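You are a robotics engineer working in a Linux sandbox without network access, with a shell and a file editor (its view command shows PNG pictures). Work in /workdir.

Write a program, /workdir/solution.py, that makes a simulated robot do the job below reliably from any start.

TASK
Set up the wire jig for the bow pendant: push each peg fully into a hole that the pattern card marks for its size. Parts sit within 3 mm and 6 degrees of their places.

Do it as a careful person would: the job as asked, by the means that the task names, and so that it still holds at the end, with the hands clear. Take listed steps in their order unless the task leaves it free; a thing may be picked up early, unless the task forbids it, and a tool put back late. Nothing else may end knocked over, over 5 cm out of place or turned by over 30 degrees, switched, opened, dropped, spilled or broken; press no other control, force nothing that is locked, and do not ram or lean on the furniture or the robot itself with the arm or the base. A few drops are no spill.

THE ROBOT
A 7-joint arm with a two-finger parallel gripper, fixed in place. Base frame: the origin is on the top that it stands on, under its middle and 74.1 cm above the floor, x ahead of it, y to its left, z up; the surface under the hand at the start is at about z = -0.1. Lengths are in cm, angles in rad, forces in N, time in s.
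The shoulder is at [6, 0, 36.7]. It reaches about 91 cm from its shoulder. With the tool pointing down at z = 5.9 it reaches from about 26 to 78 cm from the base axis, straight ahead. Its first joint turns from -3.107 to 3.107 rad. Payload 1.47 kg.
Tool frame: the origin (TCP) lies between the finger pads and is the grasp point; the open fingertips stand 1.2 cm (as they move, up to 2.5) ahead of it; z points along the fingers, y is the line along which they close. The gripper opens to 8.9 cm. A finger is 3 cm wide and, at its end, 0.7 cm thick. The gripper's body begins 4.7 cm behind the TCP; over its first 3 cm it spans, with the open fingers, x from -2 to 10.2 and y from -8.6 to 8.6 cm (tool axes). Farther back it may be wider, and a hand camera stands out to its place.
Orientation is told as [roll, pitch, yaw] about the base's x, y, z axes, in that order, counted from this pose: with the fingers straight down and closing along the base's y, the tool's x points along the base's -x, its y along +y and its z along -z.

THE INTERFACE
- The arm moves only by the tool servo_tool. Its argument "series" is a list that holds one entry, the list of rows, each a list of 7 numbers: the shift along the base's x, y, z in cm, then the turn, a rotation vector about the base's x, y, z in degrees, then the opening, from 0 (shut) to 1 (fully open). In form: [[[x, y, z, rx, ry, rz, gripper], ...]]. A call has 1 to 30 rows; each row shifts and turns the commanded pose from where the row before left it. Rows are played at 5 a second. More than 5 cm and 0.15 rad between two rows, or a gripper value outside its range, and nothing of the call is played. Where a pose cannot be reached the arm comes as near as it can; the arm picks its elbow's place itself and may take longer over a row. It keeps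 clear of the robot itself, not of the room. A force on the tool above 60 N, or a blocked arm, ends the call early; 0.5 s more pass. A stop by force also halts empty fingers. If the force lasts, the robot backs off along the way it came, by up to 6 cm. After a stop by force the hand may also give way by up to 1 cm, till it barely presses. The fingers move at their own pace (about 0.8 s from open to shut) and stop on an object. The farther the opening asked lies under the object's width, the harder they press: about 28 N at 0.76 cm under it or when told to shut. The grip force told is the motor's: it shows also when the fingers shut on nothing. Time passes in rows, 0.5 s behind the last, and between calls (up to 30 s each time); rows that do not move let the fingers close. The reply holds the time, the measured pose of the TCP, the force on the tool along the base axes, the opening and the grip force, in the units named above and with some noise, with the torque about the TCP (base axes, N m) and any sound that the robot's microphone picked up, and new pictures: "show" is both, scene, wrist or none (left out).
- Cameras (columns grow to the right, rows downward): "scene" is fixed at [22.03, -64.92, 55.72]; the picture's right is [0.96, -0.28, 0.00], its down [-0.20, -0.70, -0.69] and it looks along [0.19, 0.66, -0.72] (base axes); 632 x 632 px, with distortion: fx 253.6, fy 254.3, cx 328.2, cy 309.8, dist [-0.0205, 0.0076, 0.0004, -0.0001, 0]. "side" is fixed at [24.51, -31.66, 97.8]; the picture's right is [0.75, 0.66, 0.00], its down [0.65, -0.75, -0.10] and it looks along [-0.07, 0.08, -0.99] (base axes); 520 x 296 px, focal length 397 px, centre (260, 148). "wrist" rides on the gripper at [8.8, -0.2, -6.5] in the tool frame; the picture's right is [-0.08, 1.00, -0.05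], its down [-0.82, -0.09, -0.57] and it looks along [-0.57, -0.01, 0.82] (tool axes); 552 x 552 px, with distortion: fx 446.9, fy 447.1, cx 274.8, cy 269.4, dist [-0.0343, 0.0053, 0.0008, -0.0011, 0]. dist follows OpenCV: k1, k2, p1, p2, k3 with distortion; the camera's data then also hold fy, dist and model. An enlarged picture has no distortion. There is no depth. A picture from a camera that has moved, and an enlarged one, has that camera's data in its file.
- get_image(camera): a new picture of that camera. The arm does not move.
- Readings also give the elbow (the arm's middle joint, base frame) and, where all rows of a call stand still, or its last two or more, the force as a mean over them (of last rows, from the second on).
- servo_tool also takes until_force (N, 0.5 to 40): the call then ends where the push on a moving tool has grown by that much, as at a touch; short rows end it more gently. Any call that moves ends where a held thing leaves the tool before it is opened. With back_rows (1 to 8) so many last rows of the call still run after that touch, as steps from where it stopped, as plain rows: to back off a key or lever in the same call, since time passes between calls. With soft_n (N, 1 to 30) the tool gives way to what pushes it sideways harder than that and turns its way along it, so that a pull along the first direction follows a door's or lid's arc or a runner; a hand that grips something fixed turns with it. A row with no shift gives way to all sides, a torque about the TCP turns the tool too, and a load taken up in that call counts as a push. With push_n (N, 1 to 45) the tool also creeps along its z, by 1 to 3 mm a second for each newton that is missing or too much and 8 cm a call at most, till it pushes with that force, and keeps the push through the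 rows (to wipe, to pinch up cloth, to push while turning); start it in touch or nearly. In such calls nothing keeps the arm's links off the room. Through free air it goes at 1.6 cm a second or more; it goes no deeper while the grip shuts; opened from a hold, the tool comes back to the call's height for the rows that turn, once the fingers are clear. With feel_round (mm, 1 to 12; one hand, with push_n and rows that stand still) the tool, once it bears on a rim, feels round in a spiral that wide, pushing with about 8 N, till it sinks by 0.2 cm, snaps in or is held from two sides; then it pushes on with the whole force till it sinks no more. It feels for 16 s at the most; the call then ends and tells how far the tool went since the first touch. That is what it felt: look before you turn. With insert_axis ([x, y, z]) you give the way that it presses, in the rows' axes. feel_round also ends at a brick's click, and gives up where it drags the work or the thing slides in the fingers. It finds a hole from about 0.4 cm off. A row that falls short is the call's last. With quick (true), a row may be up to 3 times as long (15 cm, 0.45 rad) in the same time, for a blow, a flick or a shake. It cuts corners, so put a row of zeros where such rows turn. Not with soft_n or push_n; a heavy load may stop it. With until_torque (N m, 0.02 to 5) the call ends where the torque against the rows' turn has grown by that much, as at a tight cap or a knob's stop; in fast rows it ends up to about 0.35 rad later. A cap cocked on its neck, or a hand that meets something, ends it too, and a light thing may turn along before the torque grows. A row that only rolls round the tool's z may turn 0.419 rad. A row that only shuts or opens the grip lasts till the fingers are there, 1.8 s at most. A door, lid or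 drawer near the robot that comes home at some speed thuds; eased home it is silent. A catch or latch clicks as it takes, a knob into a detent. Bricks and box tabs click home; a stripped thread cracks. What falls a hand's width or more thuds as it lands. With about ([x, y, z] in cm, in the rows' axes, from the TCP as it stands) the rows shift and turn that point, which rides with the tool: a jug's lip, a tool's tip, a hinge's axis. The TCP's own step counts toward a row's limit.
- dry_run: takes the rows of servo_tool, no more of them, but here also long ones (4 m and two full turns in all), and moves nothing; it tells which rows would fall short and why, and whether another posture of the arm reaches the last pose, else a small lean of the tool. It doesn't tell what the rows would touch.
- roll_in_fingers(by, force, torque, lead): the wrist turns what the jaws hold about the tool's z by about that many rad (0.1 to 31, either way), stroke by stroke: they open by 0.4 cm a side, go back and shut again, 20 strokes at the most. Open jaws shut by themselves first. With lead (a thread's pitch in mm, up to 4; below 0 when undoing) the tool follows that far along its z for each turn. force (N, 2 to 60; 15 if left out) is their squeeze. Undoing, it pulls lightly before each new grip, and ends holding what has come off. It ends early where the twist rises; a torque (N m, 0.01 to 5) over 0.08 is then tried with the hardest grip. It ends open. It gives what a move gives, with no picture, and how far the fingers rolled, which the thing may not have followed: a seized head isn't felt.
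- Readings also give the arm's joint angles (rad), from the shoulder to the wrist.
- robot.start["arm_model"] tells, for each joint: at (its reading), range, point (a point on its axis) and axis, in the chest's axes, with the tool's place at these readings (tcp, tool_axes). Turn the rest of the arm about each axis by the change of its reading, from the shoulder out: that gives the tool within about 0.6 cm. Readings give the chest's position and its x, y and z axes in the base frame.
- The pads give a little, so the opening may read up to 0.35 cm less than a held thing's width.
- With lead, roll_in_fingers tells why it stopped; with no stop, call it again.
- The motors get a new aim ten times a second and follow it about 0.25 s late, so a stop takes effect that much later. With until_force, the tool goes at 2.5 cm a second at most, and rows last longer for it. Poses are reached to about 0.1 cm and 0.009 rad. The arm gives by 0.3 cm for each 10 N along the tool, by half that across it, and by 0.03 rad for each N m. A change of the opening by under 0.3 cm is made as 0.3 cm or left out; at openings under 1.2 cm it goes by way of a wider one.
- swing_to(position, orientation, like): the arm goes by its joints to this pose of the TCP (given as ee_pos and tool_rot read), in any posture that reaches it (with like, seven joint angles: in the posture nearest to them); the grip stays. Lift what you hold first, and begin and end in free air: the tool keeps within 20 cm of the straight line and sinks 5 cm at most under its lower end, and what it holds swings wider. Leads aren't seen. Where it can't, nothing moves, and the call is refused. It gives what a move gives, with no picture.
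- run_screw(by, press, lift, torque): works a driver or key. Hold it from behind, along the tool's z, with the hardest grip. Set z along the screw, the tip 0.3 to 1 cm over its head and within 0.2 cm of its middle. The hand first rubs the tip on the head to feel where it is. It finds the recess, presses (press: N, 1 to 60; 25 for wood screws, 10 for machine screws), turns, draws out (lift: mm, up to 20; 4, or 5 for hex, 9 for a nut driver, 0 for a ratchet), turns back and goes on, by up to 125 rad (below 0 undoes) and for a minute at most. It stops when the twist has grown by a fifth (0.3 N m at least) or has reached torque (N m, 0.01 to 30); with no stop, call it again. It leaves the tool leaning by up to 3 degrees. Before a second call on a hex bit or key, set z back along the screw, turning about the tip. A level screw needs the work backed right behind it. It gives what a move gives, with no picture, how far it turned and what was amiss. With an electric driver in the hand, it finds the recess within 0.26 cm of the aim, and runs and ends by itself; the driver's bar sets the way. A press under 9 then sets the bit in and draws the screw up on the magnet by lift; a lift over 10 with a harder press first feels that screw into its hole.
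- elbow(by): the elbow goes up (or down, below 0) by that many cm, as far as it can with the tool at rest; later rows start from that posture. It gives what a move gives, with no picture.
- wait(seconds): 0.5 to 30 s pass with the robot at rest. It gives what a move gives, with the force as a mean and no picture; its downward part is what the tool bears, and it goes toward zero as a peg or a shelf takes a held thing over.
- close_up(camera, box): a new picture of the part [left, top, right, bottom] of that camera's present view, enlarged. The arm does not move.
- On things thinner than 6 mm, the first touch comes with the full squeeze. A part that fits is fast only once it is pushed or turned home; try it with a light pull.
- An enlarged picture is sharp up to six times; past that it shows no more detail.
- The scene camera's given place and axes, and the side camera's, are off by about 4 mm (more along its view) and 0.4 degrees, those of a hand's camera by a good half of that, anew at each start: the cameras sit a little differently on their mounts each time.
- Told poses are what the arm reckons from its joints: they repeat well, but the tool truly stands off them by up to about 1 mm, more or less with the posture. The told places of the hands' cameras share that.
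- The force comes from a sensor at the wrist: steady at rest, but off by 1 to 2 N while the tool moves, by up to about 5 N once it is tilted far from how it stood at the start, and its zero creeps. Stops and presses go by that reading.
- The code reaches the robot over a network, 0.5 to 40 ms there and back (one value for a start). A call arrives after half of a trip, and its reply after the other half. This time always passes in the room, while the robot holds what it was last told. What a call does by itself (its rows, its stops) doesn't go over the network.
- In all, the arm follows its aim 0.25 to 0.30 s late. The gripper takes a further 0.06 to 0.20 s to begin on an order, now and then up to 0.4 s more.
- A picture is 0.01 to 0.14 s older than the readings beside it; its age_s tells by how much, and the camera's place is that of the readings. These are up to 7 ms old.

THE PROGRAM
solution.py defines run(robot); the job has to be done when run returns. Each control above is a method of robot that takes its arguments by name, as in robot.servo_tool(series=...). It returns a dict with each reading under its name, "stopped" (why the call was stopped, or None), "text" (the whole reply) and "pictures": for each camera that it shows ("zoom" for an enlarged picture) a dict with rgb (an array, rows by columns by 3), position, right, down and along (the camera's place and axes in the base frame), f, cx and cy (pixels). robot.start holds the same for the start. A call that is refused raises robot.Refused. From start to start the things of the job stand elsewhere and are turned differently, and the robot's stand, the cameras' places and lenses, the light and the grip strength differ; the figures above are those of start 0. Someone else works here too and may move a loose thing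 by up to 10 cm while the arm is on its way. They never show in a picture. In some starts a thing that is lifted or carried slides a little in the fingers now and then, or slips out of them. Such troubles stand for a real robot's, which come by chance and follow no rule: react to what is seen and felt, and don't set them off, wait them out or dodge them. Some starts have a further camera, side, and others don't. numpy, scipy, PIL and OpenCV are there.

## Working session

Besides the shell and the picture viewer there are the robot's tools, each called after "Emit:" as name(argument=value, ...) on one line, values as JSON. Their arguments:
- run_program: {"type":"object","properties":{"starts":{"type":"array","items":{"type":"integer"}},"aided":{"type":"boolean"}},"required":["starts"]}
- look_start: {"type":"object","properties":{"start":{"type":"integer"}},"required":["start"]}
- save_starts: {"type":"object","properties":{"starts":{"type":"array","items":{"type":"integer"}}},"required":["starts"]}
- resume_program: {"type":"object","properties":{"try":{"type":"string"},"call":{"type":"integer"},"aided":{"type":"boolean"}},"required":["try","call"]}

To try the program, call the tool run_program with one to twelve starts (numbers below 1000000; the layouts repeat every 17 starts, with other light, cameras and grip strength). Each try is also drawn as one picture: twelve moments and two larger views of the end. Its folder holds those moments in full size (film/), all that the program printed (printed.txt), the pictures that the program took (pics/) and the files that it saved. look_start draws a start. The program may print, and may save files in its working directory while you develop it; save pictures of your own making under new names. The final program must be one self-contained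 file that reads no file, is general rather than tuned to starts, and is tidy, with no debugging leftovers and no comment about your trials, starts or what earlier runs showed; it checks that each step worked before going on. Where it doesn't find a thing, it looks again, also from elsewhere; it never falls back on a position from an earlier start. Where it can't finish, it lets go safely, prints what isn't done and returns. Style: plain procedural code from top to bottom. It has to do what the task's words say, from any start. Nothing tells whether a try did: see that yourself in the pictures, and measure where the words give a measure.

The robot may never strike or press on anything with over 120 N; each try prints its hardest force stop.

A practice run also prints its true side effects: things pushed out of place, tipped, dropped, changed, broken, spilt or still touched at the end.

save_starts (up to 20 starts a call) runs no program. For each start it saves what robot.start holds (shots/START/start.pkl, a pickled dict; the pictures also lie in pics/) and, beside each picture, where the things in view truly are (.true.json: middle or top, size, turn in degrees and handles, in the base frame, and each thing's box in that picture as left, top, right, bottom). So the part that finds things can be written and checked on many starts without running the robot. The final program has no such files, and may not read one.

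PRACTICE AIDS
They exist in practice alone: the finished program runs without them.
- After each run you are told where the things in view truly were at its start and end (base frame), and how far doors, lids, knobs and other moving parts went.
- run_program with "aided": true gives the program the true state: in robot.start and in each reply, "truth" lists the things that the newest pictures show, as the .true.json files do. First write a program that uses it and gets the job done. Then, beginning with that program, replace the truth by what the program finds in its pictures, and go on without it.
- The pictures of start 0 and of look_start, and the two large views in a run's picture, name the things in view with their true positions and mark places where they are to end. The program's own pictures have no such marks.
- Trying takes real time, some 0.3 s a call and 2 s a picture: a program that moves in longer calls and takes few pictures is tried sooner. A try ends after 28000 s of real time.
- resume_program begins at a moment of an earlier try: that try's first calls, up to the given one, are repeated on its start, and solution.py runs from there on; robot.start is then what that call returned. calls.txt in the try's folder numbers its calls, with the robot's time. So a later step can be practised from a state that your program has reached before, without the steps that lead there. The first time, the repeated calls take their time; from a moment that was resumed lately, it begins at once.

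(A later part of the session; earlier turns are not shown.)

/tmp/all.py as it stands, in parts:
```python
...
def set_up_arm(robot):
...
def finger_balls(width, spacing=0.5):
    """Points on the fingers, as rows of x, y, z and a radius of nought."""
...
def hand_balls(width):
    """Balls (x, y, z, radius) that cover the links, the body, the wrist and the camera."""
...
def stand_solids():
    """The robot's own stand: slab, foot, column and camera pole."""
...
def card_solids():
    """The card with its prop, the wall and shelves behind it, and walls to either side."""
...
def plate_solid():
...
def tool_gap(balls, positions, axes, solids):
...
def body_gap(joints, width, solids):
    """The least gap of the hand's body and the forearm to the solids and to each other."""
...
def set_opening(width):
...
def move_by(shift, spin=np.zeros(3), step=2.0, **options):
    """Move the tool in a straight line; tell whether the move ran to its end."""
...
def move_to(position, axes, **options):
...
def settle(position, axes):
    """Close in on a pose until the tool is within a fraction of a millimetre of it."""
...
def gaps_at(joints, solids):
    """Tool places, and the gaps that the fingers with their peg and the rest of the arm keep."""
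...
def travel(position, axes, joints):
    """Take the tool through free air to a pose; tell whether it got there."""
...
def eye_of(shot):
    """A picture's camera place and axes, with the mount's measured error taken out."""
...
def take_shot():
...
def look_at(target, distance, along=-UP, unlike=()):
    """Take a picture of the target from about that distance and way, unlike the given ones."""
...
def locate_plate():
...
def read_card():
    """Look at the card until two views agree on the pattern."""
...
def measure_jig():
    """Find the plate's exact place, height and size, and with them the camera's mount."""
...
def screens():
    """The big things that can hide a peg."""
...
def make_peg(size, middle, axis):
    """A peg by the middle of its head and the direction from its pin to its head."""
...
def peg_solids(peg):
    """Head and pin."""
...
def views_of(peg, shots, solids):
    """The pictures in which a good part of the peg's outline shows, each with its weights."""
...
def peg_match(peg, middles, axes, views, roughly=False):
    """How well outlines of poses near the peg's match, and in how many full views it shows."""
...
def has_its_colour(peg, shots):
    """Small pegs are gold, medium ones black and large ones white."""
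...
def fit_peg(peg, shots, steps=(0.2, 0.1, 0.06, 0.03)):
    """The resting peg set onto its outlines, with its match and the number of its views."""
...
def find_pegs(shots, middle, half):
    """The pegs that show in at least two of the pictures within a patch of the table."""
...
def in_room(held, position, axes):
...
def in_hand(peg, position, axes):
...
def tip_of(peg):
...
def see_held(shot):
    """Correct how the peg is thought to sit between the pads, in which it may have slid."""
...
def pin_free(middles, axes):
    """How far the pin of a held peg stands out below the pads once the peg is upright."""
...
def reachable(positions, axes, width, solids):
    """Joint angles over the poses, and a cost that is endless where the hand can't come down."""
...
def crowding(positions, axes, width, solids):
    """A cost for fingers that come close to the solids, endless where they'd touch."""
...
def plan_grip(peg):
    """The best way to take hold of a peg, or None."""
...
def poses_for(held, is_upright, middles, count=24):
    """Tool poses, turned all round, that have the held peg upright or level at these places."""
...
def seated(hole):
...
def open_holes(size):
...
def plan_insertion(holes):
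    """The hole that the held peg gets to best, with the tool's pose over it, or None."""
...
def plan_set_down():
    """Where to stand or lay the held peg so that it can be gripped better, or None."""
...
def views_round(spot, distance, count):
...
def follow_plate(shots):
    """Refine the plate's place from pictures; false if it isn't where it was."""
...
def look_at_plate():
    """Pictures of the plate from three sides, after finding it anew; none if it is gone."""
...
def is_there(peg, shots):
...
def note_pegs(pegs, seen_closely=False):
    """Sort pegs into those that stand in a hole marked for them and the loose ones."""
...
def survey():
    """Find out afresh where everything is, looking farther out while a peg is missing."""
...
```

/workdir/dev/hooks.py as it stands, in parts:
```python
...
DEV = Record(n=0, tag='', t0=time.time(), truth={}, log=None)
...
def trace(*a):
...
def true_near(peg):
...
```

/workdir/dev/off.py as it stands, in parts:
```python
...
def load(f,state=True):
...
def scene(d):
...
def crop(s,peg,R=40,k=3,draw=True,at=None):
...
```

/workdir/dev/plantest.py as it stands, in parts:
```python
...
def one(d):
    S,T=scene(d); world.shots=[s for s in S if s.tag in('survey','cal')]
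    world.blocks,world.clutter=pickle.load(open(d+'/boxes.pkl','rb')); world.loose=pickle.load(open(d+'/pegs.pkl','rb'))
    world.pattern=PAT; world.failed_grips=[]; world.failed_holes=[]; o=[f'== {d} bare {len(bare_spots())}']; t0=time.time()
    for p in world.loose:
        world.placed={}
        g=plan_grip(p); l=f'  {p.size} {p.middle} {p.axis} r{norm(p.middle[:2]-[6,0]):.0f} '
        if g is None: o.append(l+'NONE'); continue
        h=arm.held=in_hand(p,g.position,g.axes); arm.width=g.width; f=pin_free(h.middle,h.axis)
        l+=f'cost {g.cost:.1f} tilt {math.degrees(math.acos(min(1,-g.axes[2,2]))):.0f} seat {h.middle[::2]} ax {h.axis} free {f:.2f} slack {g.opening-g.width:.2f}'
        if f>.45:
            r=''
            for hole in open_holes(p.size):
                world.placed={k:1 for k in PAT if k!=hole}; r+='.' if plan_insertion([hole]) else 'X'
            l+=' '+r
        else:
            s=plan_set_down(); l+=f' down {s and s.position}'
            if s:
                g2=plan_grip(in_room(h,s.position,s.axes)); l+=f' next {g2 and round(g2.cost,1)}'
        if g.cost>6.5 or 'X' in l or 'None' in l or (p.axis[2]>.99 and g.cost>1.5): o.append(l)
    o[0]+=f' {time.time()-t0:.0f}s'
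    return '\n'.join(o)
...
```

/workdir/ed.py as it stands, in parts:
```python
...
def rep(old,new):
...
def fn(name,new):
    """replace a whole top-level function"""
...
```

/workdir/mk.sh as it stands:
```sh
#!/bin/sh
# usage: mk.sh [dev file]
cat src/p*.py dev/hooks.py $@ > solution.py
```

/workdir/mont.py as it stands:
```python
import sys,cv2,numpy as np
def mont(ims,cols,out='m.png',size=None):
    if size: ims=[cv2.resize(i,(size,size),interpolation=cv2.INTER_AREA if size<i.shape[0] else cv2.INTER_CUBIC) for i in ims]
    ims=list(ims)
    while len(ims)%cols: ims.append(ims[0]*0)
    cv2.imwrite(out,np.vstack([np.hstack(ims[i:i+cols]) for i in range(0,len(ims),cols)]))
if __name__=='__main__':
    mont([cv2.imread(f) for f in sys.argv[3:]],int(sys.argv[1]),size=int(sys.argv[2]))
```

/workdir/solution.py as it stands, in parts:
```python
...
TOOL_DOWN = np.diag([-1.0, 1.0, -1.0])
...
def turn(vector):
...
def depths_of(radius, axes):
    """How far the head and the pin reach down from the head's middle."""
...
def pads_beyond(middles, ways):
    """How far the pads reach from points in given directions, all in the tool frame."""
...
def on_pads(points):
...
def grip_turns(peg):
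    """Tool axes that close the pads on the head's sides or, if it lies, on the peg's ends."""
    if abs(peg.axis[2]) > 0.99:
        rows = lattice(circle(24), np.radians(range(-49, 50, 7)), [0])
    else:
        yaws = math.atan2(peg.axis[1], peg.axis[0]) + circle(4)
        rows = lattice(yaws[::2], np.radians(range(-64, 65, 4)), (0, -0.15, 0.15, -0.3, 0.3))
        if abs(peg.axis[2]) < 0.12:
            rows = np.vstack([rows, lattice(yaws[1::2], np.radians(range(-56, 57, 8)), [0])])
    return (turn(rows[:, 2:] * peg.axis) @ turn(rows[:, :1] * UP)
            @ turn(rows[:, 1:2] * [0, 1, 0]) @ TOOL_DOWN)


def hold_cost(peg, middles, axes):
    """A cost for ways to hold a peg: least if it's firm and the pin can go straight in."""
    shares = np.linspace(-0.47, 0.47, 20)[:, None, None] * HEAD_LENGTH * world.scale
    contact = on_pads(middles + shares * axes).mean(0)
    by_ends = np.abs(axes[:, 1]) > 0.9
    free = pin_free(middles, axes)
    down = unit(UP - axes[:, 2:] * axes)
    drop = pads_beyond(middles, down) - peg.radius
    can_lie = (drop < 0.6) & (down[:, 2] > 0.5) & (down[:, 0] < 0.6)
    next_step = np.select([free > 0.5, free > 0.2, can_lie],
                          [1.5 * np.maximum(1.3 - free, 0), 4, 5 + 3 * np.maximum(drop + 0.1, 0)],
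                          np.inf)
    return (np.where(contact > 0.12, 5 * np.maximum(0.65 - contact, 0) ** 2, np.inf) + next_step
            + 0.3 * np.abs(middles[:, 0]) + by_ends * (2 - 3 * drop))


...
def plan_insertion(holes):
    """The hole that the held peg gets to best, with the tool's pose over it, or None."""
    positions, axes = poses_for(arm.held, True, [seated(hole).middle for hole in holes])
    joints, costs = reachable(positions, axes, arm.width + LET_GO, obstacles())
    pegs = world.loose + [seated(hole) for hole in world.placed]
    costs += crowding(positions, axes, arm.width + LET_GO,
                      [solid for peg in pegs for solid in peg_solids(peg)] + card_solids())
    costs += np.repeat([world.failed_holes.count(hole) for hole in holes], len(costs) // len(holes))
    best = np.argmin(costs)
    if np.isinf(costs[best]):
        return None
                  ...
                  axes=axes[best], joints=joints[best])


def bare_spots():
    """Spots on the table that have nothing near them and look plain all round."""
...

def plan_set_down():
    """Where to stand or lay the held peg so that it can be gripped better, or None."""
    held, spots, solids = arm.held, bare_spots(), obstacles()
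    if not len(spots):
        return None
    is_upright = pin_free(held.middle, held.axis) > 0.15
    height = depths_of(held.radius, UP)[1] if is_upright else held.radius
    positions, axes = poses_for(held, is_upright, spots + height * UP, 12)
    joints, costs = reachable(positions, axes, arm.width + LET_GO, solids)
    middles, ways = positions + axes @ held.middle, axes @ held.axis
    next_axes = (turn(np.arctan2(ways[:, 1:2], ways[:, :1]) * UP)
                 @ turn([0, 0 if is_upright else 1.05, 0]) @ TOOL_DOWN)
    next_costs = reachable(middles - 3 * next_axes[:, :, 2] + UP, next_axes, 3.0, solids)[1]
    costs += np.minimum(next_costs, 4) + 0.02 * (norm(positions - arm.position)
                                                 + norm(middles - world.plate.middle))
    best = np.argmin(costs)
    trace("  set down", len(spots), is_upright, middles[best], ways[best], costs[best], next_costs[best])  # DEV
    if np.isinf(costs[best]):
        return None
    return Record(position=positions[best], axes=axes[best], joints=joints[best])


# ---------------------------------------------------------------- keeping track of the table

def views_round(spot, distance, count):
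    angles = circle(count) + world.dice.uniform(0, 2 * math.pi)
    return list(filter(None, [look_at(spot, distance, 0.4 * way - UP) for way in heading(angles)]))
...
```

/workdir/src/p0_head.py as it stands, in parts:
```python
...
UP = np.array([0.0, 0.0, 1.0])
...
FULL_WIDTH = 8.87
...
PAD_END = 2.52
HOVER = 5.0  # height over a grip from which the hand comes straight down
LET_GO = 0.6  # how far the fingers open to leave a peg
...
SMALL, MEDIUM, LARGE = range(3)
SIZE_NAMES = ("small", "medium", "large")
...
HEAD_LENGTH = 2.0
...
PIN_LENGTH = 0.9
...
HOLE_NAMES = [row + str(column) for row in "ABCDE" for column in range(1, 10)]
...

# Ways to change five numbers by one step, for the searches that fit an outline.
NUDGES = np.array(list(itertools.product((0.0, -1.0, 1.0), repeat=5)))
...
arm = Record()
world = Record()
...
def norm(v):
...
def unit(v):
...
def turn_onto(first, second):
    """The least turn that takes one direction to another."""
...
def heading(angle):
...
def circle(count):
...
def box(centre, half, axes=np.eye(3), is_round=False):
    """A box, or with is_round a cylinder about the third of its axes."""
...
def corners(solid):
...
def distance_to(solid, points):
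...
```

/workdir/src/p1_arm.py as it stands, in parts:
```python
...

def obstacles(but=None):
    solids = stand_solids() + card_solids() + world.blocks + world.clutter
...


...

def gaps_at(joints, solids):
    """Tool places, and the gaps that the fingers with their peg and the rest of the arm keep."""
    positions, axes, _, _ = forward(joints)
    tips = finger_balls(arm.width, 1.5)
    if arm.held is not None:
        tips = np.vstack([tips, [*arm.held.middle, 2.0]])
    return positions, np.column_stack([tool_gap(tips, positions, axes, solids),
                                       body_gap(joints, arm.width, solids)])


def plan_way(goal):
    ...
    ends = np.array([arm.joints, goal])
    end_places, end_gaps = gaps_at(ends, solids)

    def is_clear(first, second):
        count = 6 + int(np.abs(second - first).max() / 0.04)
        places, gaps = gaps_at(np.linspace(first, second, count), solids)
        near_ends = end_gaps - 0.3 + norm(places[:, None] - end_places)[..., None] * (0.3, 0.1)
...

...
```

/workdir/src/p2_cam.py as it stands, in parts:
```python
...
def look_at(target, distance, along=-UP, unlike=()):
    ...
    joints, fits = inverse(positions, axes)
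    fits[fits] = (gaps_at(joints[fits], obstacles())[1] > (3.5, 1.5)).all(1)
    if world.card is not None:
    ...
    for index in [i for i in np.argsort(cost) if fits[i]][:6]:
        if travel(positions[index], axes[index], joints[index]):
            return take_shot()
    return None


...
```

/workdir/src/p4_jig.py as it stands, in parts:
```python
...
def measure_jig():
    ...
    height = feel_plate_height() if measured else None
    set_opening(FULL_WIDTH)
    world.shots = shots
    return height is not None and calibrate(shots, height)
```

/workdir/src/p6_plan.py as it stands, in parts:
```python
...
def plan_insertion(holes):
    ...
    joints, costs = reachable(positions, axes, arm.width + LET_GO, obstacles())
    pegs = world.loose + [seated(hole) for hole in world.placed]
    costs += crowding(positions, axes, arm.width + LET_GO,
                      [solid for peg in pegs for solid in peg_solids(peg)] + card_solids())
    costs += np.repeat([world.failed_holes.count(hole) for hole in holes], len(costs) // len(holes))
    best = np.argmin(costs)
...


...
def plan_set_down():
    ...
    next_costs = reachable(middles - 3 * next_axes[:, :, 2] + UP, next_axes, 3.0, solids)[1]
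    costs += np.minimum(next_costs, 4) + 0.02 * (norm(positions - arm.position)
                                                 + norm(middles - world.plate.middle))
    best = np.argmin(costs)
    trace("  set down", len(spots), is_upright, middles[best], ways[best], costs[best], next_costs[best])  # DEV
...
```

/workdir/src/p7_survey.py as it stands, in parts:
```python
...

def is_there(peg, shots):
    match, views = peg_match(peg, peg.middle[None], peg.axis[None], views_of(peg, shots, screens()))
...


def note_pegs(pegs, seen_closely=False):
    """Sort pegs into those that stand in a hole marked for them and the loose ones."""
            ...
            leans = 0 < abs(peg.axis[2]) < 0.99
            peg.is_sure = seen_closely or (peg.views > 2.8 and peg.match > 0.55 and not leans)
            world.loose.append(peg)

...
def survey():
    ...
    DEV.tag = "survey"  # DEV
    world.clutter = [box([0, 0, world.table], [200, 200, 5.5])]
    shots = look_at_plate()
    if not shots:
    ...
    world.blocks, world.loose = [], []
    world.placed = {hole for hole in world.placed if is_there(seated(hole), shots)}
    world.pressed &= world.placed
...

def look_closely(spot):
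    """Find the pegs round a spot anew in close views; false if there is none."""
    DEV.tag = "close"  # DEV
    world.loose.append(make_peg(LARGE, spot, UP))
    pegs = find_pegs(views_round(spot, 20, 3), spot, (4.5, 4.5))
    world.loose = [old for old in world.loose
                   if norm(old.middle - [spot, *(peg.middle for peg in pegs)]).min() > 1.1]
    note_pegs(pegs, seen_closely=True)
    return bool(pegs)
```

```bash
cd /workdir; export OMP_NUM_THREADS=1 OPENBLAS_NUM_THREADS=1; cat > src/p8_act.py <<'E'


# ---------------------------------------------------------------- handling pegs

def still_held():
    if arm.held is not None and arm.width < arm.opening + 0.35:
        trace("LOST", arm.width, arm.position)  # DEV
        arm.held = None
    return arm.held is not None


def hover_over(plan):
    return travel(plan.position + HOVER * UP, plan.axes, plan.joints)


def rise_to(height):
    for _ in range(3):
        if arm.position[2] < height - 0.2:
            move_by((height - arm.position[2]) * UP, step=1.0)


def lower_to(position, axes):
    """Come down onto a pose exactly; false if something is in the way."""
    return move_to(position, axes, step=0.5, until_force=4) and settle(position, axes)


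def let_go():
    if still_held():
        arm.held = None
        set_opening(arm.width + LET_GO)


def pick_up(peg, grip):
    """Check from above that the peg is still there, take hold of it and lift it."""
    DEV.tag = "pick"  # DEV
    trace("PICK", peg.size, peg.middle, peg.axis, "cost", grip.cost, "seat", in_hand(peg, grip.position, grip.axes).middle, peg.axis @ grip.axes, grip.joints)  # DEV
    world.failed_grips.append((peg.middle, grip.axes))
    set_opening(grip.opening)
    if not hover_over(grip):
        trace("NO WAY")  # DEV
        return False
    shot, held = take_shot(), in_hand(peg, grip.position, grip.axes)
    glimpse = fit_peg(peg, [shot], (0.1, 0.04))
    seen = fit_peg(peg, peg.shots + [shot] * 3, (0.05, 0.025))
    trace("  glimpse", glimpse.match, glimpse.views, glimpse.middle - peg.middle, true_near(peg))  # DEV
    if glimpse.views > 0.3 and (glimpse.match < 0.35 or norm(glimpse.middle - seen.middle) > 0.45):
        trace("GONE")  # DEV
        return False
    if norm(seen.axis - peg.axis) > 0.2:
        trace("TURNED")  # DEV
        return False
    axes = turn_onto(peg.axis, seen.axis) @ grip.axes
    position = seen.middle - axes @ held.middle
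    position[2] = grip.position[2]
    if lower_to(position + 2.2 * UP, axes):
        move_to(position, axes, step=0.25, until_force=3)
    trace("  down", arm.position - position, true_near(seen))  # DEV
    if norm(position - arm.position) < 0.3:
        set_opening(grip.width - 0.8)
        if abs(arm.width - grip.width) < 0.3:
            arm.held = in_hand(seen, arm.position, arm.axes)
            arm.held.middle[1] = held.middle[1]
            world.loose = [other for other in world.loose if other is not peg]
        else:
            trace("WIDTH", arm.width, grip.width, arm.force)  # DEV
            set_opening(grip.opening)
    rise_to(grip.position[2] + HOVER)
    if still_held():
        world.failed_grips.pop()
    return still_held()


def push_down(force):
    """Lower the upright held peg until it meets that force; how far its tip is in the plate."""
    def depth():
        return world.plate.middle[2] - tip_of(in_room(held, arm.position, arm.axes))[2]

    held = arm.held
    left = min(pin_free(held.middle, held.axis), PIN_LENGTH * world.scale) - depth()
    if left > 0.12:
        move_by(-(left + 0.3 + 0.03 * force) * UP, step=0.07, until_force=force)
        trace("  push", force, depth(), arm.force)  # DEV
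    return depth() if still_held() else 0.0


def touch_plate(spot):
    """Set the held peg's tip lightly on a spot of the plate; how deep it gets there."""
    axes = turn_onto(arm.axes @ arm.held.axis, UP) @ arm.axes
    above = spot - axes @ tip_of(arm.held) + 0.4 * UP
    rise_to(above[2])
    lower_to(above, axes)
    return push_down(3.5) if still_held() else 0.0


def sink_into(spot):
    """Try for a hole at this spot, pushing harder only as long as the pin goes in."""
    depth = touch_plate(spot)
    for least, force in ((0.08, 6), (0.16, 6), (0.27, 13)):
        if depth < least:
            return False
        depth = push_down(force)
    return True


def feel_tip(hole):
    """Touch the plate beside a hole; with a picture, that tells exactly where the pin's tip is."""
    shifts = world.plate.pitch / 2 * heading(circle(8))
    balls = np.vstack([finger_balls(arm.width), hand_balls(arm.width)])
    room = tool_gap(balls, arm.position + shifts, arm.axes, all_peg_solids() + card_solids())
    touch_plate(world.plate.holes[hole] + shifts[np.argmax(room)])
    if not still_held():
        return False
    DEV.tag = "touch"  # DEV
    shot = take_shot()
    see_held(shot)
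    tip = tip_of(in_room(arm.held, shot.tool, shot.tool_axes))
    sight = unit(tip - eye_of(shot)[0])
    way = sight * sight[2] + 0.1 * UP
    arm.held.middle += way * (world.plate.middle[2] - tip[2]) / way[2] @ shot.tool_axes
    trace("  ON PLATE", world.plate.middle[2] - tip[2], true_near(in_room(arm.held, shot.tool, shot.tool_axes)))  # DEV
    follow_plate([shot])
    return abs(world.plate.middle[2] - tip[2]) < 0.7


def can_go_in():
    return still_held() and pin_free(arm.held.middle, arm.held.axis) > 0.42


def carry_to_hole():
    """Bring the held peg over an open hole and check both there; return the plan, or None."""
    holes, plate_is_checked = open_holes(arm.held.size), False
    for _ in range(4):
        plan = plan_insertion(holes) if can_go_in() else None
        if plan is None:
            trace("  no insertion", can_go_in())  # DEV
            return None
        if not hover_over(plan):
            trace("  NO WAY TO HOLE")  # DEV
            world.failed_holes.append(plan.hole)
        elif still_held():
            DEV.tag = "hole"  # DEV
            shot, tip = take_shot(), tip_of(arm.held)
            see_held(shot)
            trace("  over", HOLE_NAMES[plan.hole], true_near(in_room(arm.held, shot.tool, shot.tool_axes)), arm.joints)  # DEV
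            if follow_plate([shot]) or plate_is_checked:
                if norm(tip_of(arm.held) - tip) < 0.35:
                    return plan
            elif look_at_plate():
                plate_is_checked = True
            else:
                return None
    return None


def insert():
    """Set the held peg's pin into a hole marked for it, and leave it there."""
    plan = carry_to_hole()
    if plan is None:
        return False
    closing = plan.axes[:, 1] * [1, 1, 0]
    is_in = sink_into(world.plate.holes[plan.hole])
    for offsets in HOLE_SEARCHES:
        if not is_in and can_go_in() and feel_tip(plan.hole):
            is_in = any(can_go_in() and sink_into(world.plate.holes[plan.hole] + offset)
                        for offset in offsets @ np.array([np.cross(closing, UP), closing]))
    if is_in:
        let_go()
        world.placed.add(plan.hole)
    else:
        trace("INSERT FAILED")  # DEV
        world.failed_holes.append(plan.hole)
    rise_to(plan.position[2] + HOVER)
    return is_in


def set_down(grip):
    """Put the held peg on a bare spot, or else back where it was; return where it is."""
    for attempt in range(4):
        plan = still_held() and (plan_set_down() if attempt < 3 else grip)
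        if plan and hover_over(plan):
            break
    if not still_held():
        return None
    start = arm.position
    if move_by((1.0 - HOVER) * UP, step=0.5, until_force=3):
        for _ in range(15):
            if not move_by(-2.4 * UP, step=0.08, until_force=2.5):
                break
    spot = arm.position + arm.axes @ arm.held.middle
    let_go()
    rise_to(start[2])
    return spot


def press_home(hole):
    """Push on a peg's top with the fingertips, and feel that its head is down on the plate."""
    set_opening(0.3)
    under_tips = make_peg(SMALL, (PAD_END + HEAD_LENGTH * world.scale / 2) * UP, -UP)
    positions, axes = poses_for(under_tips, True, [seated(hole).middle])
    joints, costs = reachable(positions, axes, arm.width, obstacles())
    best = np.argmin(costs + 0.3 * norm(joints - arm.joints))
    plan = Record(position=positions[best], axes=axes[best], joints=joints[best])
    if np.isinf(costs[best]) or not hover_over(plan):
        trace("NO PRESS POSE")  # DEV
        return False
    if lower_to(plan.position + 1.2 * UP, plan.axes):
        for force, highest in ((8, 1.5), (20, 0.75), (32, 0.7), (40, 0.7), (40, 0.4)):
            if arm.position[2] - plan.position[2] > highest:
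                break
            has_met = not move_by(-3 * UP, step=0.1, until_force=force)
            height = arm.position[2] - plan.position[2]
            trace("  press", HOLE_NAMES[hole], force, has_met, height, arm.force)  # DEV
            if has_met and force > 8 and -0.45 < height < 0.15:
                world.pressed.add(hole)
            if hole in world.pressed or height <= -0.45:
                break
    rise_to(plan.position[2] + HOVER)
    return hole in world.pressed


# ---------------------------------------------------------------- the job

def failures_at(spot):
    return sum(norm(middle - spot) < 1.5 for middle, _ in world.failed_grips)


def next_grip():
    """A peg that is still needed and a grip on it; fallen ones first, while there is room."""
    needed = [peg for peg in world.loose if open_holes(peg.size)]
    for peg in sorted(needed, key=lambda peg: (
            failures_at(peg.middle), distance_to(plate_solid(), peg.middle) > 2.5,
            peg.axis[2] > 0.99, norm(peg.middle - arm.position))):
        grip = plan_grip(peg) if peg.is_sure else None
        if grip is not None or not peg.is_sure:
            return peg, grip
        trace("NO GRIP", peg.size, peg.middle, peg.axis)  # DEV
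    return None, None


def move_pegs():
    """Bring over peg after peg, until none is left or something isn't as expected."""
    for _ in range(3 * len(world.pattern)):
        if not all([press_home(hole) for hole in world.placed - world.pressed]):
            return
        count = len(world.loose)
        peg, grip = next_grip()
        if peg is None:
            return
        spot = peg.middle
        if grip is not None and pick_up(peg, grip):
            if insert():
                continue
            spot = set_down(grip)
        elif grip is not None and failures_at(spot) > 1:
            return
        if spot is not None:
            look_closely(spot)
        if len(world.loose) < count:
            return


def set_up_jig():
    """Do the job; return what kept it from being done, or None."""
    if not locate_plate():
        return "the jig plate wasn't found, so no peg is set"
    if not read_card():
        return "the pattern card couldn't be read, so no peg is set"
    if not measure_jig():
        return "the jig plate couldn't be measured, so no peg is set"
    for rounds_left in range(12, -1, -1):
        if not survey():
            return "the jig plate was lost from view"
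        if len(world.pressed) == len(world.pattern):
            return None
        if rounds_left:
            move_pegs()
    return "not every peg could be found and set"


def run(robot):
    set_up_arm(robot)
    vars(world).update(
        plate=None, card=None, pattern={}, table=0.0, scale=1.0, shots=[], blocks=[], loose=[],
        clutter=[box([0, 0, 0], [200, 200, 5.5])], placed=set(), pressed=set(), failed_grips=[],
        failed_holes=[], dice=np.random.default_rng(0))
    try:
        trouble = set_up_jig()
    except robot.Refused as refusal:
        trouble = f"the robot refused a move ({refusal})"
    if world.plate is not None:
        look_at(world.plate.middle, 40)
    trace("END", trouble, time.time() - DEV.t0, time.process_time())  # DEV
    if trouble is None:
        print(f"All {len(world.pattern)} pegs are pushed home in their marked holes.")
        return
    print(f"Not done: {trouble}.")
    for hole in sorted(set(world.pattern) - world.pressed):
        print(f"{HOLE_NAMES[hole]} has no {SIZE_NAMES[world.pattern[hole]]} peg pushed home.")
E
cat > t.py <<'E'
from ed import *
rep('distance_to(plate_solid(), peg.middle) > 2.5','not is_on_plate(peg)')
rep('''def failures_at(spot):''','''def is_on_plate(peg):
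    return distance_to(plate_solid(), np.r_[peg.middle[:2], world.table + 0.5]) < 0


def failures_at(spot):''')
rep('''# Ways to change five''','''# Where to try for a hole that the pin has missed: along the pads, and across them.
HOLE_SEARCHES = (np.array([(0, 0), (0.22, 0), (-0.22, 0), (0, 0.2), (0, -0.2)]),
                 np.array([(0, 0), (0.42, 0), (-0.42, 0), (0.2, 0.2), (-0.2, 0.2), (-0.2, -0.2),
                           (0.2, -0.2)]))

# Ways to change five''')
fn('obstacles','''
def all_peg_solids(but=None):
    pegs = world.loose + [seated(hole) for hole in world.placed]
    return [solid for peg in pegs if peg is not but for solid in peg_solids(peg)]


def obstacles(but=None):
    """All that the arm may hit, with the table last."""
    solids = stand_solids() + card_solids() + world.blocks + world.clutter + all_peg_solids(but)
    if world.plate is not None:
        solids.append(plate_solid())
    return solids + [box([0, 0, world.table - 50], [200, 200, 50])]
''')
rep('''    pegs = world.loose + [seated(hole) for hole in world.placed]
    costs += crowding(positions, axes, arm.width + LET_GO,
                      [solid for peg in pegs for solid in peg_solids(peg)] + card_solids())
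''','''    costs += crowding(positions, axes, arm.width + LET_GO, all_peg_solids() + card_solids())
''')
rep('''    costs += np.minimum(next_costs, 4) + 0.02 * (norm(positions - arm.position)
                                                 + norm(middles - world.plate.middle))
''','''    costs += 2 * np.minimum(next_costs, 3) + world.dice.uniform(0, 0.2, len(costs))
    costs += 0.02 * (norm(positions - arm.position) + norm(middles - world.plate.middle))
''')
fn('is_there','''
def is_missing(peg, shots):
    match, views = peg_match(peg, peg.middle[None], peg.axis[None], views_of(peg, shots, screens()), True)
    if views < 0.8 or match[0] < 0.45: trace("  SEATED?", peg.size, match, views)  # DEV
    return views > 0.8 and not (match[0] > 0.3 and has_its_colour(peg, shots))
''')
rep('''if is_there(seated(hole), shots)}''','''if not is_missing(seated(hole), shots)}''')
rep('''    world.clutter = [box([0, 0, world.table], [200, 200, 5.5])]
    shots = look_at_plate()''','''    world.clutter = [box([0, 0, world.table], [200, 200, 5.5])]
    shots = look_at_plate()''')
rep('''        if travel(positions[index], axes[index], joints[index]):
            return take_shot()''','''        if travel(positions[index], axes[index], joints[index]):
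            if arm.held is None:
                set_opening(FULL_WIDTH)
            return take_shot()''')
rep('''def gaps_at(joints, solids):''','''def gaps_at(joints, width, solids):''')
rep('''    tips = finger_balls(arm.width, 1.5)
''','''    tips = finger_balls(width, 1.5)
''')
rep('''                                       body_gap(joints, arm.width, solids)])''','''                                       body_gap(joints, width, solids)])''')
rep('gaps_at(ends, solids)','gaps_at(ends, arm.width, solids)')
rep('gaps_at(np.linspace(first, second, count), solids)','gaps_at(np.linspace(first, second, count), arm.width, solids)')
rep('gaps_at(joints[fits], obstacles())','gaps_at(joints[fits], FULL_WIDTH, obstacles())')
rep('''    set_opening(FULL_WIDTH)
    world.shots = shots
''','')
fn('look_closely','''
def look_closely(spot):
    """Find the pegs round a spot anew in close views."""
    DEV.tag = "close"  # DEV
    world.loose.append(make_peg(LARGE, spot, UP))
    pegs = find_pegs(views_round(spot, 22, 3), spot, (11, 11))
    world.loose = [old for old in world.loose if norm(old.middle - spot) > 4]
    note_pegs([peg for peg in pegs if all(norm(old.middle - peg.middle) > 1.1 for old in world.loose)],
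              spot)
''')
rep('def note_pegs(pegs, seen_closely=False):','def note_pegs(pegs, close_spot=None):')
rep('''            peg.is_sure = seen_closely or (peg.views''','''            seen_closely = close_spot is not None and norm(peg.middle - close_spot) < 4
            peg.is_sure = seen_closely or (peg.views''')
E
python3 t.py; cat >> dev/hooks.py <<'E'
_keep = keep
def keep(picture):
    _keep(picture)
    if DEV.n > 170: trace('END guard', time.time() - DEV.t0); raise SystemError('picture guard')
E
sed -i 's/world.failed_grips=\[\];/world.dice=np.random.default_rng(0); world.failed_grips=[];/' dev/plantest.py
sed -i "s/ l+=f' next {g2 and round(g2.cost,1)}'/ l+=f' next {g2 and round(g2.cost,1)} {g2 and g2.joints}'/; s/if g.cost>6.5 or/if g.cost>6.5 or ('next' in l and g2 and g2.cost>3.6) or/" dev/plantest.py
python3 dev/plantest.py | sed 's/  */ /g'
```

```text
== runs/005_start1 bare 113 20s
== runs/006_start0 bare 92 17s
== runs/006_start10 bare 82 10s
== runs/006_start11 bare 91 11s
== runs/006_start12 bare 89 12s
== runs/006_start2 bare 86 15s
 0 [ 14.79 -38.59 0.53] [-1. -0.03 0. ] r40 cost 3.4 tilt 52 seat [-0.6 2.9] ax [-0.62 -0. -0.79] free 0.90 slack 1.00 XX....
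 0 [27.37 8.69 0.56] [-0.16 0.99 0. ] r23 cost 6.6 tilt 9 seat [0.8 2.3] ax [-1. -0. 0.] free -1.00 slack 1.00 down [ 16.98 -53.76 2.8 ] next 3.0 [-0.99 1.01 -0.09 1.39 -0.71 1.34 2.47]
 1 [ 23.65 -35.21 0.67] [0.06 1. 0. ] r39 cost 6.6 tilt 0 seat [0.2 1.9] ax [-1. -0. 0.] free -1.00 slack 1.00 down [ 20.38 -53.73 2.6 ] next 2.5 [-0.91 1.21 -0.09 1.09 -0.71 1.58 2.46]
 2 [21.74 -7.07 1.38] [ 0.06 -0.89 -0.45] r17 cost 6.5 tilt 28 seat [-0.8 2.3] ax [ 1. -0. -0.03] free -1.00 slack 1.00 down [ 17.04 -53.76 3.27] next 2.0 [-1.02 0.96 -0.08 1.45 -0.68 1.27 2.45]
== runs/006_start3 bare 70 13s
== runs/006_start4 bare 82 11s
== runs/006_start5 bare 114 10s
 1 [36.66 34.54 0.32] [ 0. 0. -1.] r46 NONE
 2 [34.72 38.76 0.44] [1. 0.06 0. ] r48 cost 4.0 tilt 48 seat [-0.4 2.6] ax [-0.67 0. -0.74] free 0.55 slack 0.70 XX
 0 [63.74 15.96 0.04] [-0.03 -1. -0. ] r60 cost 3.1 tilt 56 seat [-0.8 2.6] ax [-0.56 0. -0.83] free 0.54 slack 1.00 ....X.
== runs/006_start6 bare 131 9s
 0 [72.54 10.51 0.11] [-0.03 -1. 0. ] r67 cost 3.4 tilt 52 seat [-0.8 2.7] ax [-0.62 0. -0.79] free 0.54 slack 1.00 XX....
== runs/006_start7 bare 110 8s
== runs/006_start8 bare 127 13s
 0 [33.08 22.36 -0.1 ] [-0.32 0.95 0. ] r35 cost 6.9 tilt 0 seat [-0.2 2.1] ax [ 1. -0. 0.] free -1.00 slack 1.00 down [ 3.85 41.95 1.97] next 3.2 [ 1.22 0.88 0.06 1.7 0.57 1.41 -2.74]
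 0 [15.48 16.85 -0.1 ] [-1. -0.06 0. ] r19 cost 7.0 tilt 28 seat [0.4 2.6] ax [-0.88 0. 0.47] free -1.00 slack 1.00 down [ 4.45 54.84 2.36] next 3.2 [ 1.09 0.75 0.19 2.01 1.41 0.84 -2.64]
== runs/006_start9 bare 96 7s
 1 [20.31 8.57 1.61] [0. 0. 1.] r17 cost 2.6 tilt 28 seat [1.6 2.9] ax [-0.47 0. -0.88] free 2.14 slack 1.00 ....
```

```bash
cd /workdir; export OMP_NUM_THREADS=1 OPENBLAS_NUM_THREADS=1; cat > t.py <<'E'
exec(open('dev/off.py').read())
d='runs/006_start5'
S,T=scene(d); world.blocks,world.clutter=pickle.load(open(d+'/boxes.pkl','rb')); world.loose=pickle.load(open(d+'/pegs.pkl','rb')); world.failed_grips=[]
p=[p for p in world.loose if p.axis[2]<-.9][0]
print(world.table,world.scale,p.middle,[ (corners(b).min(0),corners(b).max(0)) for b in world.blocks+[plate_solid()]])
print([t for t in T if t.get('tilt')==180])
for dz in (0,.05,.1):
    p.middle[2]+=dz; g=plan_grip(p); print(g and (g.cost,in_hand(p,g.position,g.axes),g.axes[:,1],g.joints)); p.middle[2]-=dz
mont([crop(s,p,R=70,k=2) for s in p.shots][:4],4)
E
python3 t.py; python3 dump.py 22 | cut -c1-300
```

```text
-0.6111068853443754 0.9280401689345295 [36.66 34.54  0.32] [(array([21.71, 20.51, -0.58]), array([31.47, 38.99,  1.09])), (array([63.63, 18.62, -0.57]), array([73.41, 37.08,  1.1 ])), (array([37.4 , 23.01, -0.61]), array([59.76, 37.94,  0.87]))]
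[{'name': 'medium peg', 'centre': [36.7, 34.6, 0.7], 'size': [1.5, 1.5, 2.7], 'yaw': 130.0, 'tilt': 180, 'foot_top_z': [-0.6, 2.1]}]
None
None
None
== 22 [42.81, 27.18, 30.65] [0.524, -0.019, 0.113, 2.124, 0.002, 1.037, -2.508] ['scene', 'wrist', 'side']
   wire jig pla [48.6, 30.5, 0.1] [21.4, 13.4, 1.5] 176.0
   left peg blo [26.6, 29.8, 0.2] [8.9, 18.0, 1.7] -3.0
   pattern card [47.1, 53.5, 12.7] [42.0, 19.3, 26.5] 1.0
   right peg bl [68.6, 27.9, 0.2] [8.9, 18.0, 1.7] -3.0
   12 s(20,26,0.7|r30) m(35,34,0.1|r45 t90) s(25,34,1.6|r39) l(33,39,0.4|r47 t91) s(33,30,0.7|r40) m(28,40,0.7|r46) m(75,20,0.1|r72 t90) s(62,24,0.7|r61) l(74,24,0.7|r73) s(64,16,-0.1|r60 t90) m(63,39,0.7|r69) s(63,28,0.7|r64)
```

View /workdir/m.png

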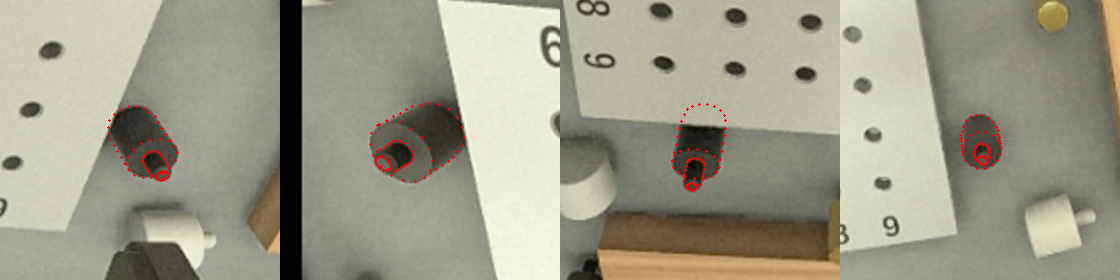

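```bash
cd /workdir; export OMP_NUM_THREADS=1 OPENBLAS_NUM_THREADS=1; cp t.py t4.py; cat > t.py <<'E'
from ed import *
fn('hold_cost','''
def drop_to_lie(radius, middles, axes):
    """How far the pads reach below a held peg that is laid down; endless if it can't be."""
    down = unit(UP - axes[..., 2:] * axes)
    can_lie = (down[..., 2] > 0.5) & (down[..., 0] < 0.6)
    return np.where(can_lie, pads_beyond(middles, down) - radius, np.inf)


def hold_cost(peg, middles, axes):
    """A cost for ways to hold a peg: least if it's firm and the pin can go straight in."""
    shares = np.linspace(-0.47, 0.47, 20)[:, None, None] * HEAD_LENGTH * world.scale
    contact = on_pads(middles + shares * axes).mean(0)
    free, drop = pin_free(middles, axes), drop_to_lie(peg.radius, middles, axes)
    next_step = np.select([free > 0.5, free > 0.2, drop < 0.6, axes[:, 2] > 0.9],
                          [1.5 * np.maximum(1.3 - free, 0), 4, 5 + 3 * np.maximum(drop + 0.1, 0), 9],
                          np.inf)
    by_ends = (np.abs(axes[:, 1]) > 0.9) * (2 - 3 * np.minimum(drop, 0))
    return (np.where(contact > 0.12, 5 * np.maximum(0.65 - contact, 0) ** 2, np.inf) + next_step
            + 0.3 * np.abs(middles[:, 0]) + by_ends)
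''')
rep('np.radians(range(-49, 50, 7))','np.radians(range(-63, 64, 7))')
fn('poses_for','''
def poses_for(held, axis, middles, count=24):
    """Tool poses, turned all round, that have the held peg at these places and at that slant."""
    tilt = turn_onto(TOOL_DOWN @ held.axis, axis)
    axes = np.tile(turn(circle(count)[:, None] * UP) @ tilt @ TOOL_DOWN, (len(middles), 1, 1))
    return np.repeat(middles, count, axis=0) - axes @ held.middle, axes
''')
rep('poses_for(arm.held, True,','poses_for(arm.held, UP,')
rep('poses_for(under_tips, True,','poses_for(under_tips, UP,')
fn('plan_set_down','''
def plan_set_down():
    """Where to stand or lay the held peg so that it can be gripped better, or None."""
    held, spots, solids = arm.held, bare_spots(), obstacles()
    if not len(spots):
        return None
    if pin_free(held.middle, held.axis) > 0.15:
        axis = UP
    elif held.axis[2] > 0.9:
        axis = -UP
    else:
        axis = unit(TOOL_DOWN @ held.axis * [1, 1, 0])
    positions, axes = poses_for(held, axis, spots + max(depths_of(held.radius, axis)) * UP, 12)
    joints, costs = reachable(positions, axes, arm.width + LET_GO, solids)
    middles, ways = positions + axes @ held.middle, axes @ held.axis
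    next_axes = (turn(np.arctan2(ways[:, 1:2], ways[:, :1]) * UP)
                 @ turn([0, 0 if axis[2] > 0 else 1.05, 0]) @ TOOL_DOWN)
    next_costs = reachable(middles - 3 * next_axes[:, :, 2] + UP, next_axes, 3.0, solids)[1]
    costs += 2 * np.minimum(next_costs, 3) + world.dice.uniform(0, 0.2, len(costs))
    costs += 0.02 * (norm(positions - arm.position) + norm(middles - world.plate.middle))
    best = np.argmin(costs)
    trace("  set down", len(spots), middles[best], ways[best], costs[best], next_costs[best])  # DEV
    if np.isinf(costs[best]):
        return None
    return Record(position=positions[best], axes=axes[best], joints=joints[best])
''')
E
python3 t.py; python3 t4.py | tail -3 | cut -c1-250; ./mk.sh; python3 -m pyflakes solution.py 2>&1 | head; git add -A; git commit -qm fixes
```

```text
(np.float64(9.339590900047), namespace(size=1, middle=array([ 0.8, -0. ,  1.7]), axis=array([0., 0., 1.]), radius=np.float64(0.7424321351476236)), array([-0., -1.,  0.]), array([0.86, 0.47, 0.  , 2.28, 0.  , 0.39, 0.86]))
(np.float64(9.339579171461283), namespace(size=1, middle=array([ 0.8, -0. ,  1.7]), axis=array([0., 0., 1.]), radius=np.float64(0.7424321351476236)), array([-0., -1.,  0.]), array([0.86, 0.47, 0.  , 2.28, 0.  , 0.39, 0.86]))
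(np.float64(9.3395674375551), namespace(size=1, middle=array([ 0.8, -0. ,  1.7]), axis=array([0., 0., 1.]), radius=np.float64(0.7424321351476236)), array([-0., -1.,  0.]), array([0.86, 0.47, 0.  , 2.28, 0.  , 0.39, 0.86]))
python3.13: No module named pyflakesbash: git: command not found
bash: git: command not found
```

Emit:
run_program(starts=[9,0], aided=true)

```text
start 9: the program ran to its end; ended at 792 s after 477 calls; force stops 0; side effects: none; picture: runs/010_start9/film.png
truly, at the start (base frame, cm): wire jig plate middle [31.2, 24.6, 0.5], turned 91.0 degrees; small peg middle [21.4, 51.3, 1.1], turned -22.0 degrees; medium peg middle [31.5, 40.2, 1.1], turned 5.0 degrees; small peg middle [34.0, 52.6, 1.1], turned 102.0 degrees; large peg middle [19.8, 43.1, 2.0], turned -10.0 degrees; small peg middle [20.9, 39.6, 1.1], turned 24.0 degrees; medium peg middle [29.5, 52.1, 1.1], turned -55.0 degrees; medium peg middle [36.9, 9.4, 1.1], turned 174.0 degrees; small peg middle [25.6, 5.9, 2.0], turned 123.0 degrees; large peg middle [30.8, 6.4, 2.0], turned -144.0 degrees; small peg middle [28.6, -2.5, 1.1], turned -62.0 degrees; medium peg middle [20.4, 8.6, 1.1], turned -110.0 degrees; small peg middle [34.1, -1.9, 1.1], turned -145.0 degrees; pattern card middle [51.2, 19.2, 13.1], turned -85.0 degrees; right peg block middle [27.1, 3.8, 0.6], turned -85.0 degrees
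truly, at the end (base frame, cm): wire jig plate middle [31.2, 24.6, 0.5], turned 91.0 degrees; small peg middle [27.0, 28.6, 1.8], turned 64.0 degrees; medium peg middle [33.1, 28.7, 1.8], turned -10.0 degrees; small peg middle [35.3, 22.6, 1.8], turned 13.0 degrees; large peg middle [29.0, 30.6, 1.8], turned -27.0 degrees; small peg middle [33.1, 32.7, 1.8], turned 9.0 degrees; medium peg middle [31.2, 24.6, 1.8], turned -71.0 degrees; medium peg middle [33.3, 20.5, 1.8], turned -171.0 degrees; small peg middle [33.4, 16.4, 1.8], turned 169.0 degrees; large peg middle [29.2, 18.4, 1.8], turned -129.0 degrees; small peg middle [27.2, 20.4, 1.8], turned -32.0 degrees; medium peg middle [27.1, 24.5, 1.8], turned -110.0 degrees; small peg middle [35.2, 26.7, 1.8], turned -100.0 degrees; pattern card middle [51.2, 19.2, 13.1], turned -85.0 degrees; right peg block middle [27.1, 3.8, 0.6], turned -85.0 degrees; left peg block middle [23.5, 45.7, 0.6], turned -85.0 degrees
All 12 pegs are pushed home in their marked holes.

start 0: the program crashed; ended at 1993 s after 1220 calls; force stops 0; side effects: none; picture: runs/010_start0/film.png
truly, at the start (base frame, cm): wire jig plate middle [29.6, -13.7, 0.7], turned -91.0 degrees; small peg middle [20.9, 8.9, 2.2], turned -37.0 degrees; medium peg middle [26.4, 13.1, 1.3], turned -143.0 degrees; small peg middle [22.2, 12.5, 1.3], turned 127.0 degrees; large peg middle [32.9, 14.0, 1.0], turned 4.0 degrees; small peg middle [23.4, -0.4, 0.5], turned 3.0 degrees; medium peg middle [39.4, 2.8, 0.7], turned 91.0 degrees; medium peg middle [26.3, -41.6, 1.3], turned -121.0 degrees; small peg middle [31.7, -41.3, 1.3], turned -38.0 degrees; large peg middle [15.0, -32.2, 1.0], turned -102.0 degrees; small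 peg middle [19.6, -38.5, 1.3], turned -76.0 degrees; medium peg middle [38.9, -40.7, 1.3], turned 35.0 degrees; small peg middle [40.5, -38.0, 1.3], turned -110.0 degrees; pattern card middle [52.8, -15.7, 13.2], turned -86.0 degrees; right peg block middle [29.6, -35.1, 0.8], turned -88.0 degrees; left peg block middle [27.8, 6.9, 0.8], turned -88.0 degrees
truly, at the end (base frame, cm): wire jig plate middle [29.6, -13.7, 0.7], turned -91.0 degrees; small peg middle [27.6, -5.1, 2.0], turned -53.0 degrees; medium peg middle [33.9, -13.7, 2.0], turned 119.0 degrees; small peg middle [34.0, -9.3, 2.3], turned -40.0 degrees; large peg middle [31.9, -7.3, 2.0], turned 92.0 degrees; small peg middle [13.8, -37.8, 1.3], turned 146.0 degrees; medium peg middle [27.4, -17.9, 2.0], turned 129.0 degrees; medium peg middle [26.3, -41.6, 1.3], turned -121.0 degrees; small peg middle [31.7, -41.3, 1.3], turned -38.0 degrees; large peg middle [31.7, -20.1, 2.0], turned -150.0 degrees; small peg middle [25.5, -11.3, 2.4], turned -15.0 degrees; medium peg middle [38.9, -40.7, 1.3], turned 35.0 degrees; small peg middle [27.4, -22.2, 2.0], turned -123.0 degrees; pattern card middle [52.8, -15.7, 13.2], turned -86.0 degrees; right peg block middle [29.6, -35.1, 0.8], turned -88.0 degrees; left peg block middle [27.8, 6.9, 0.8], turned -88.0 degrees
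Traceback (most recent call last):
  File "solution.py", line 1746, in run
    trouble = set_up_jig()
  File "solution.py", line 1730, in set_up_jig
    if not survey():
           ~~~~~~^^
  File "solution.py", line 1436, in survey
    shots += filter(None, [look_at(world.plate.middle + along * side + across * back, 28)])
                           ~~~~~~~^^^^^^^^^^^^^^^^^^^^^^^^^^^^^^^^^^^^^^^^^^^^^^^^^^^^^^^
  File "solution.py", line 519, in look_at
    return take_shot()
  File "solution.py", line 495, in take_shot
    keep(picture)  # DEV
    ~~~~^^^^^^^^^
  File "solution.py", line 1788, in keep
    if DEV.n > 170: trace('END guard', time.time() - DEV.t0); raise SystemError('picture guard')
                                                              ^^^^^^^^^^^^^^^^^^^^^^^^^^^^^^^^^^
SystemError: picture guard
```

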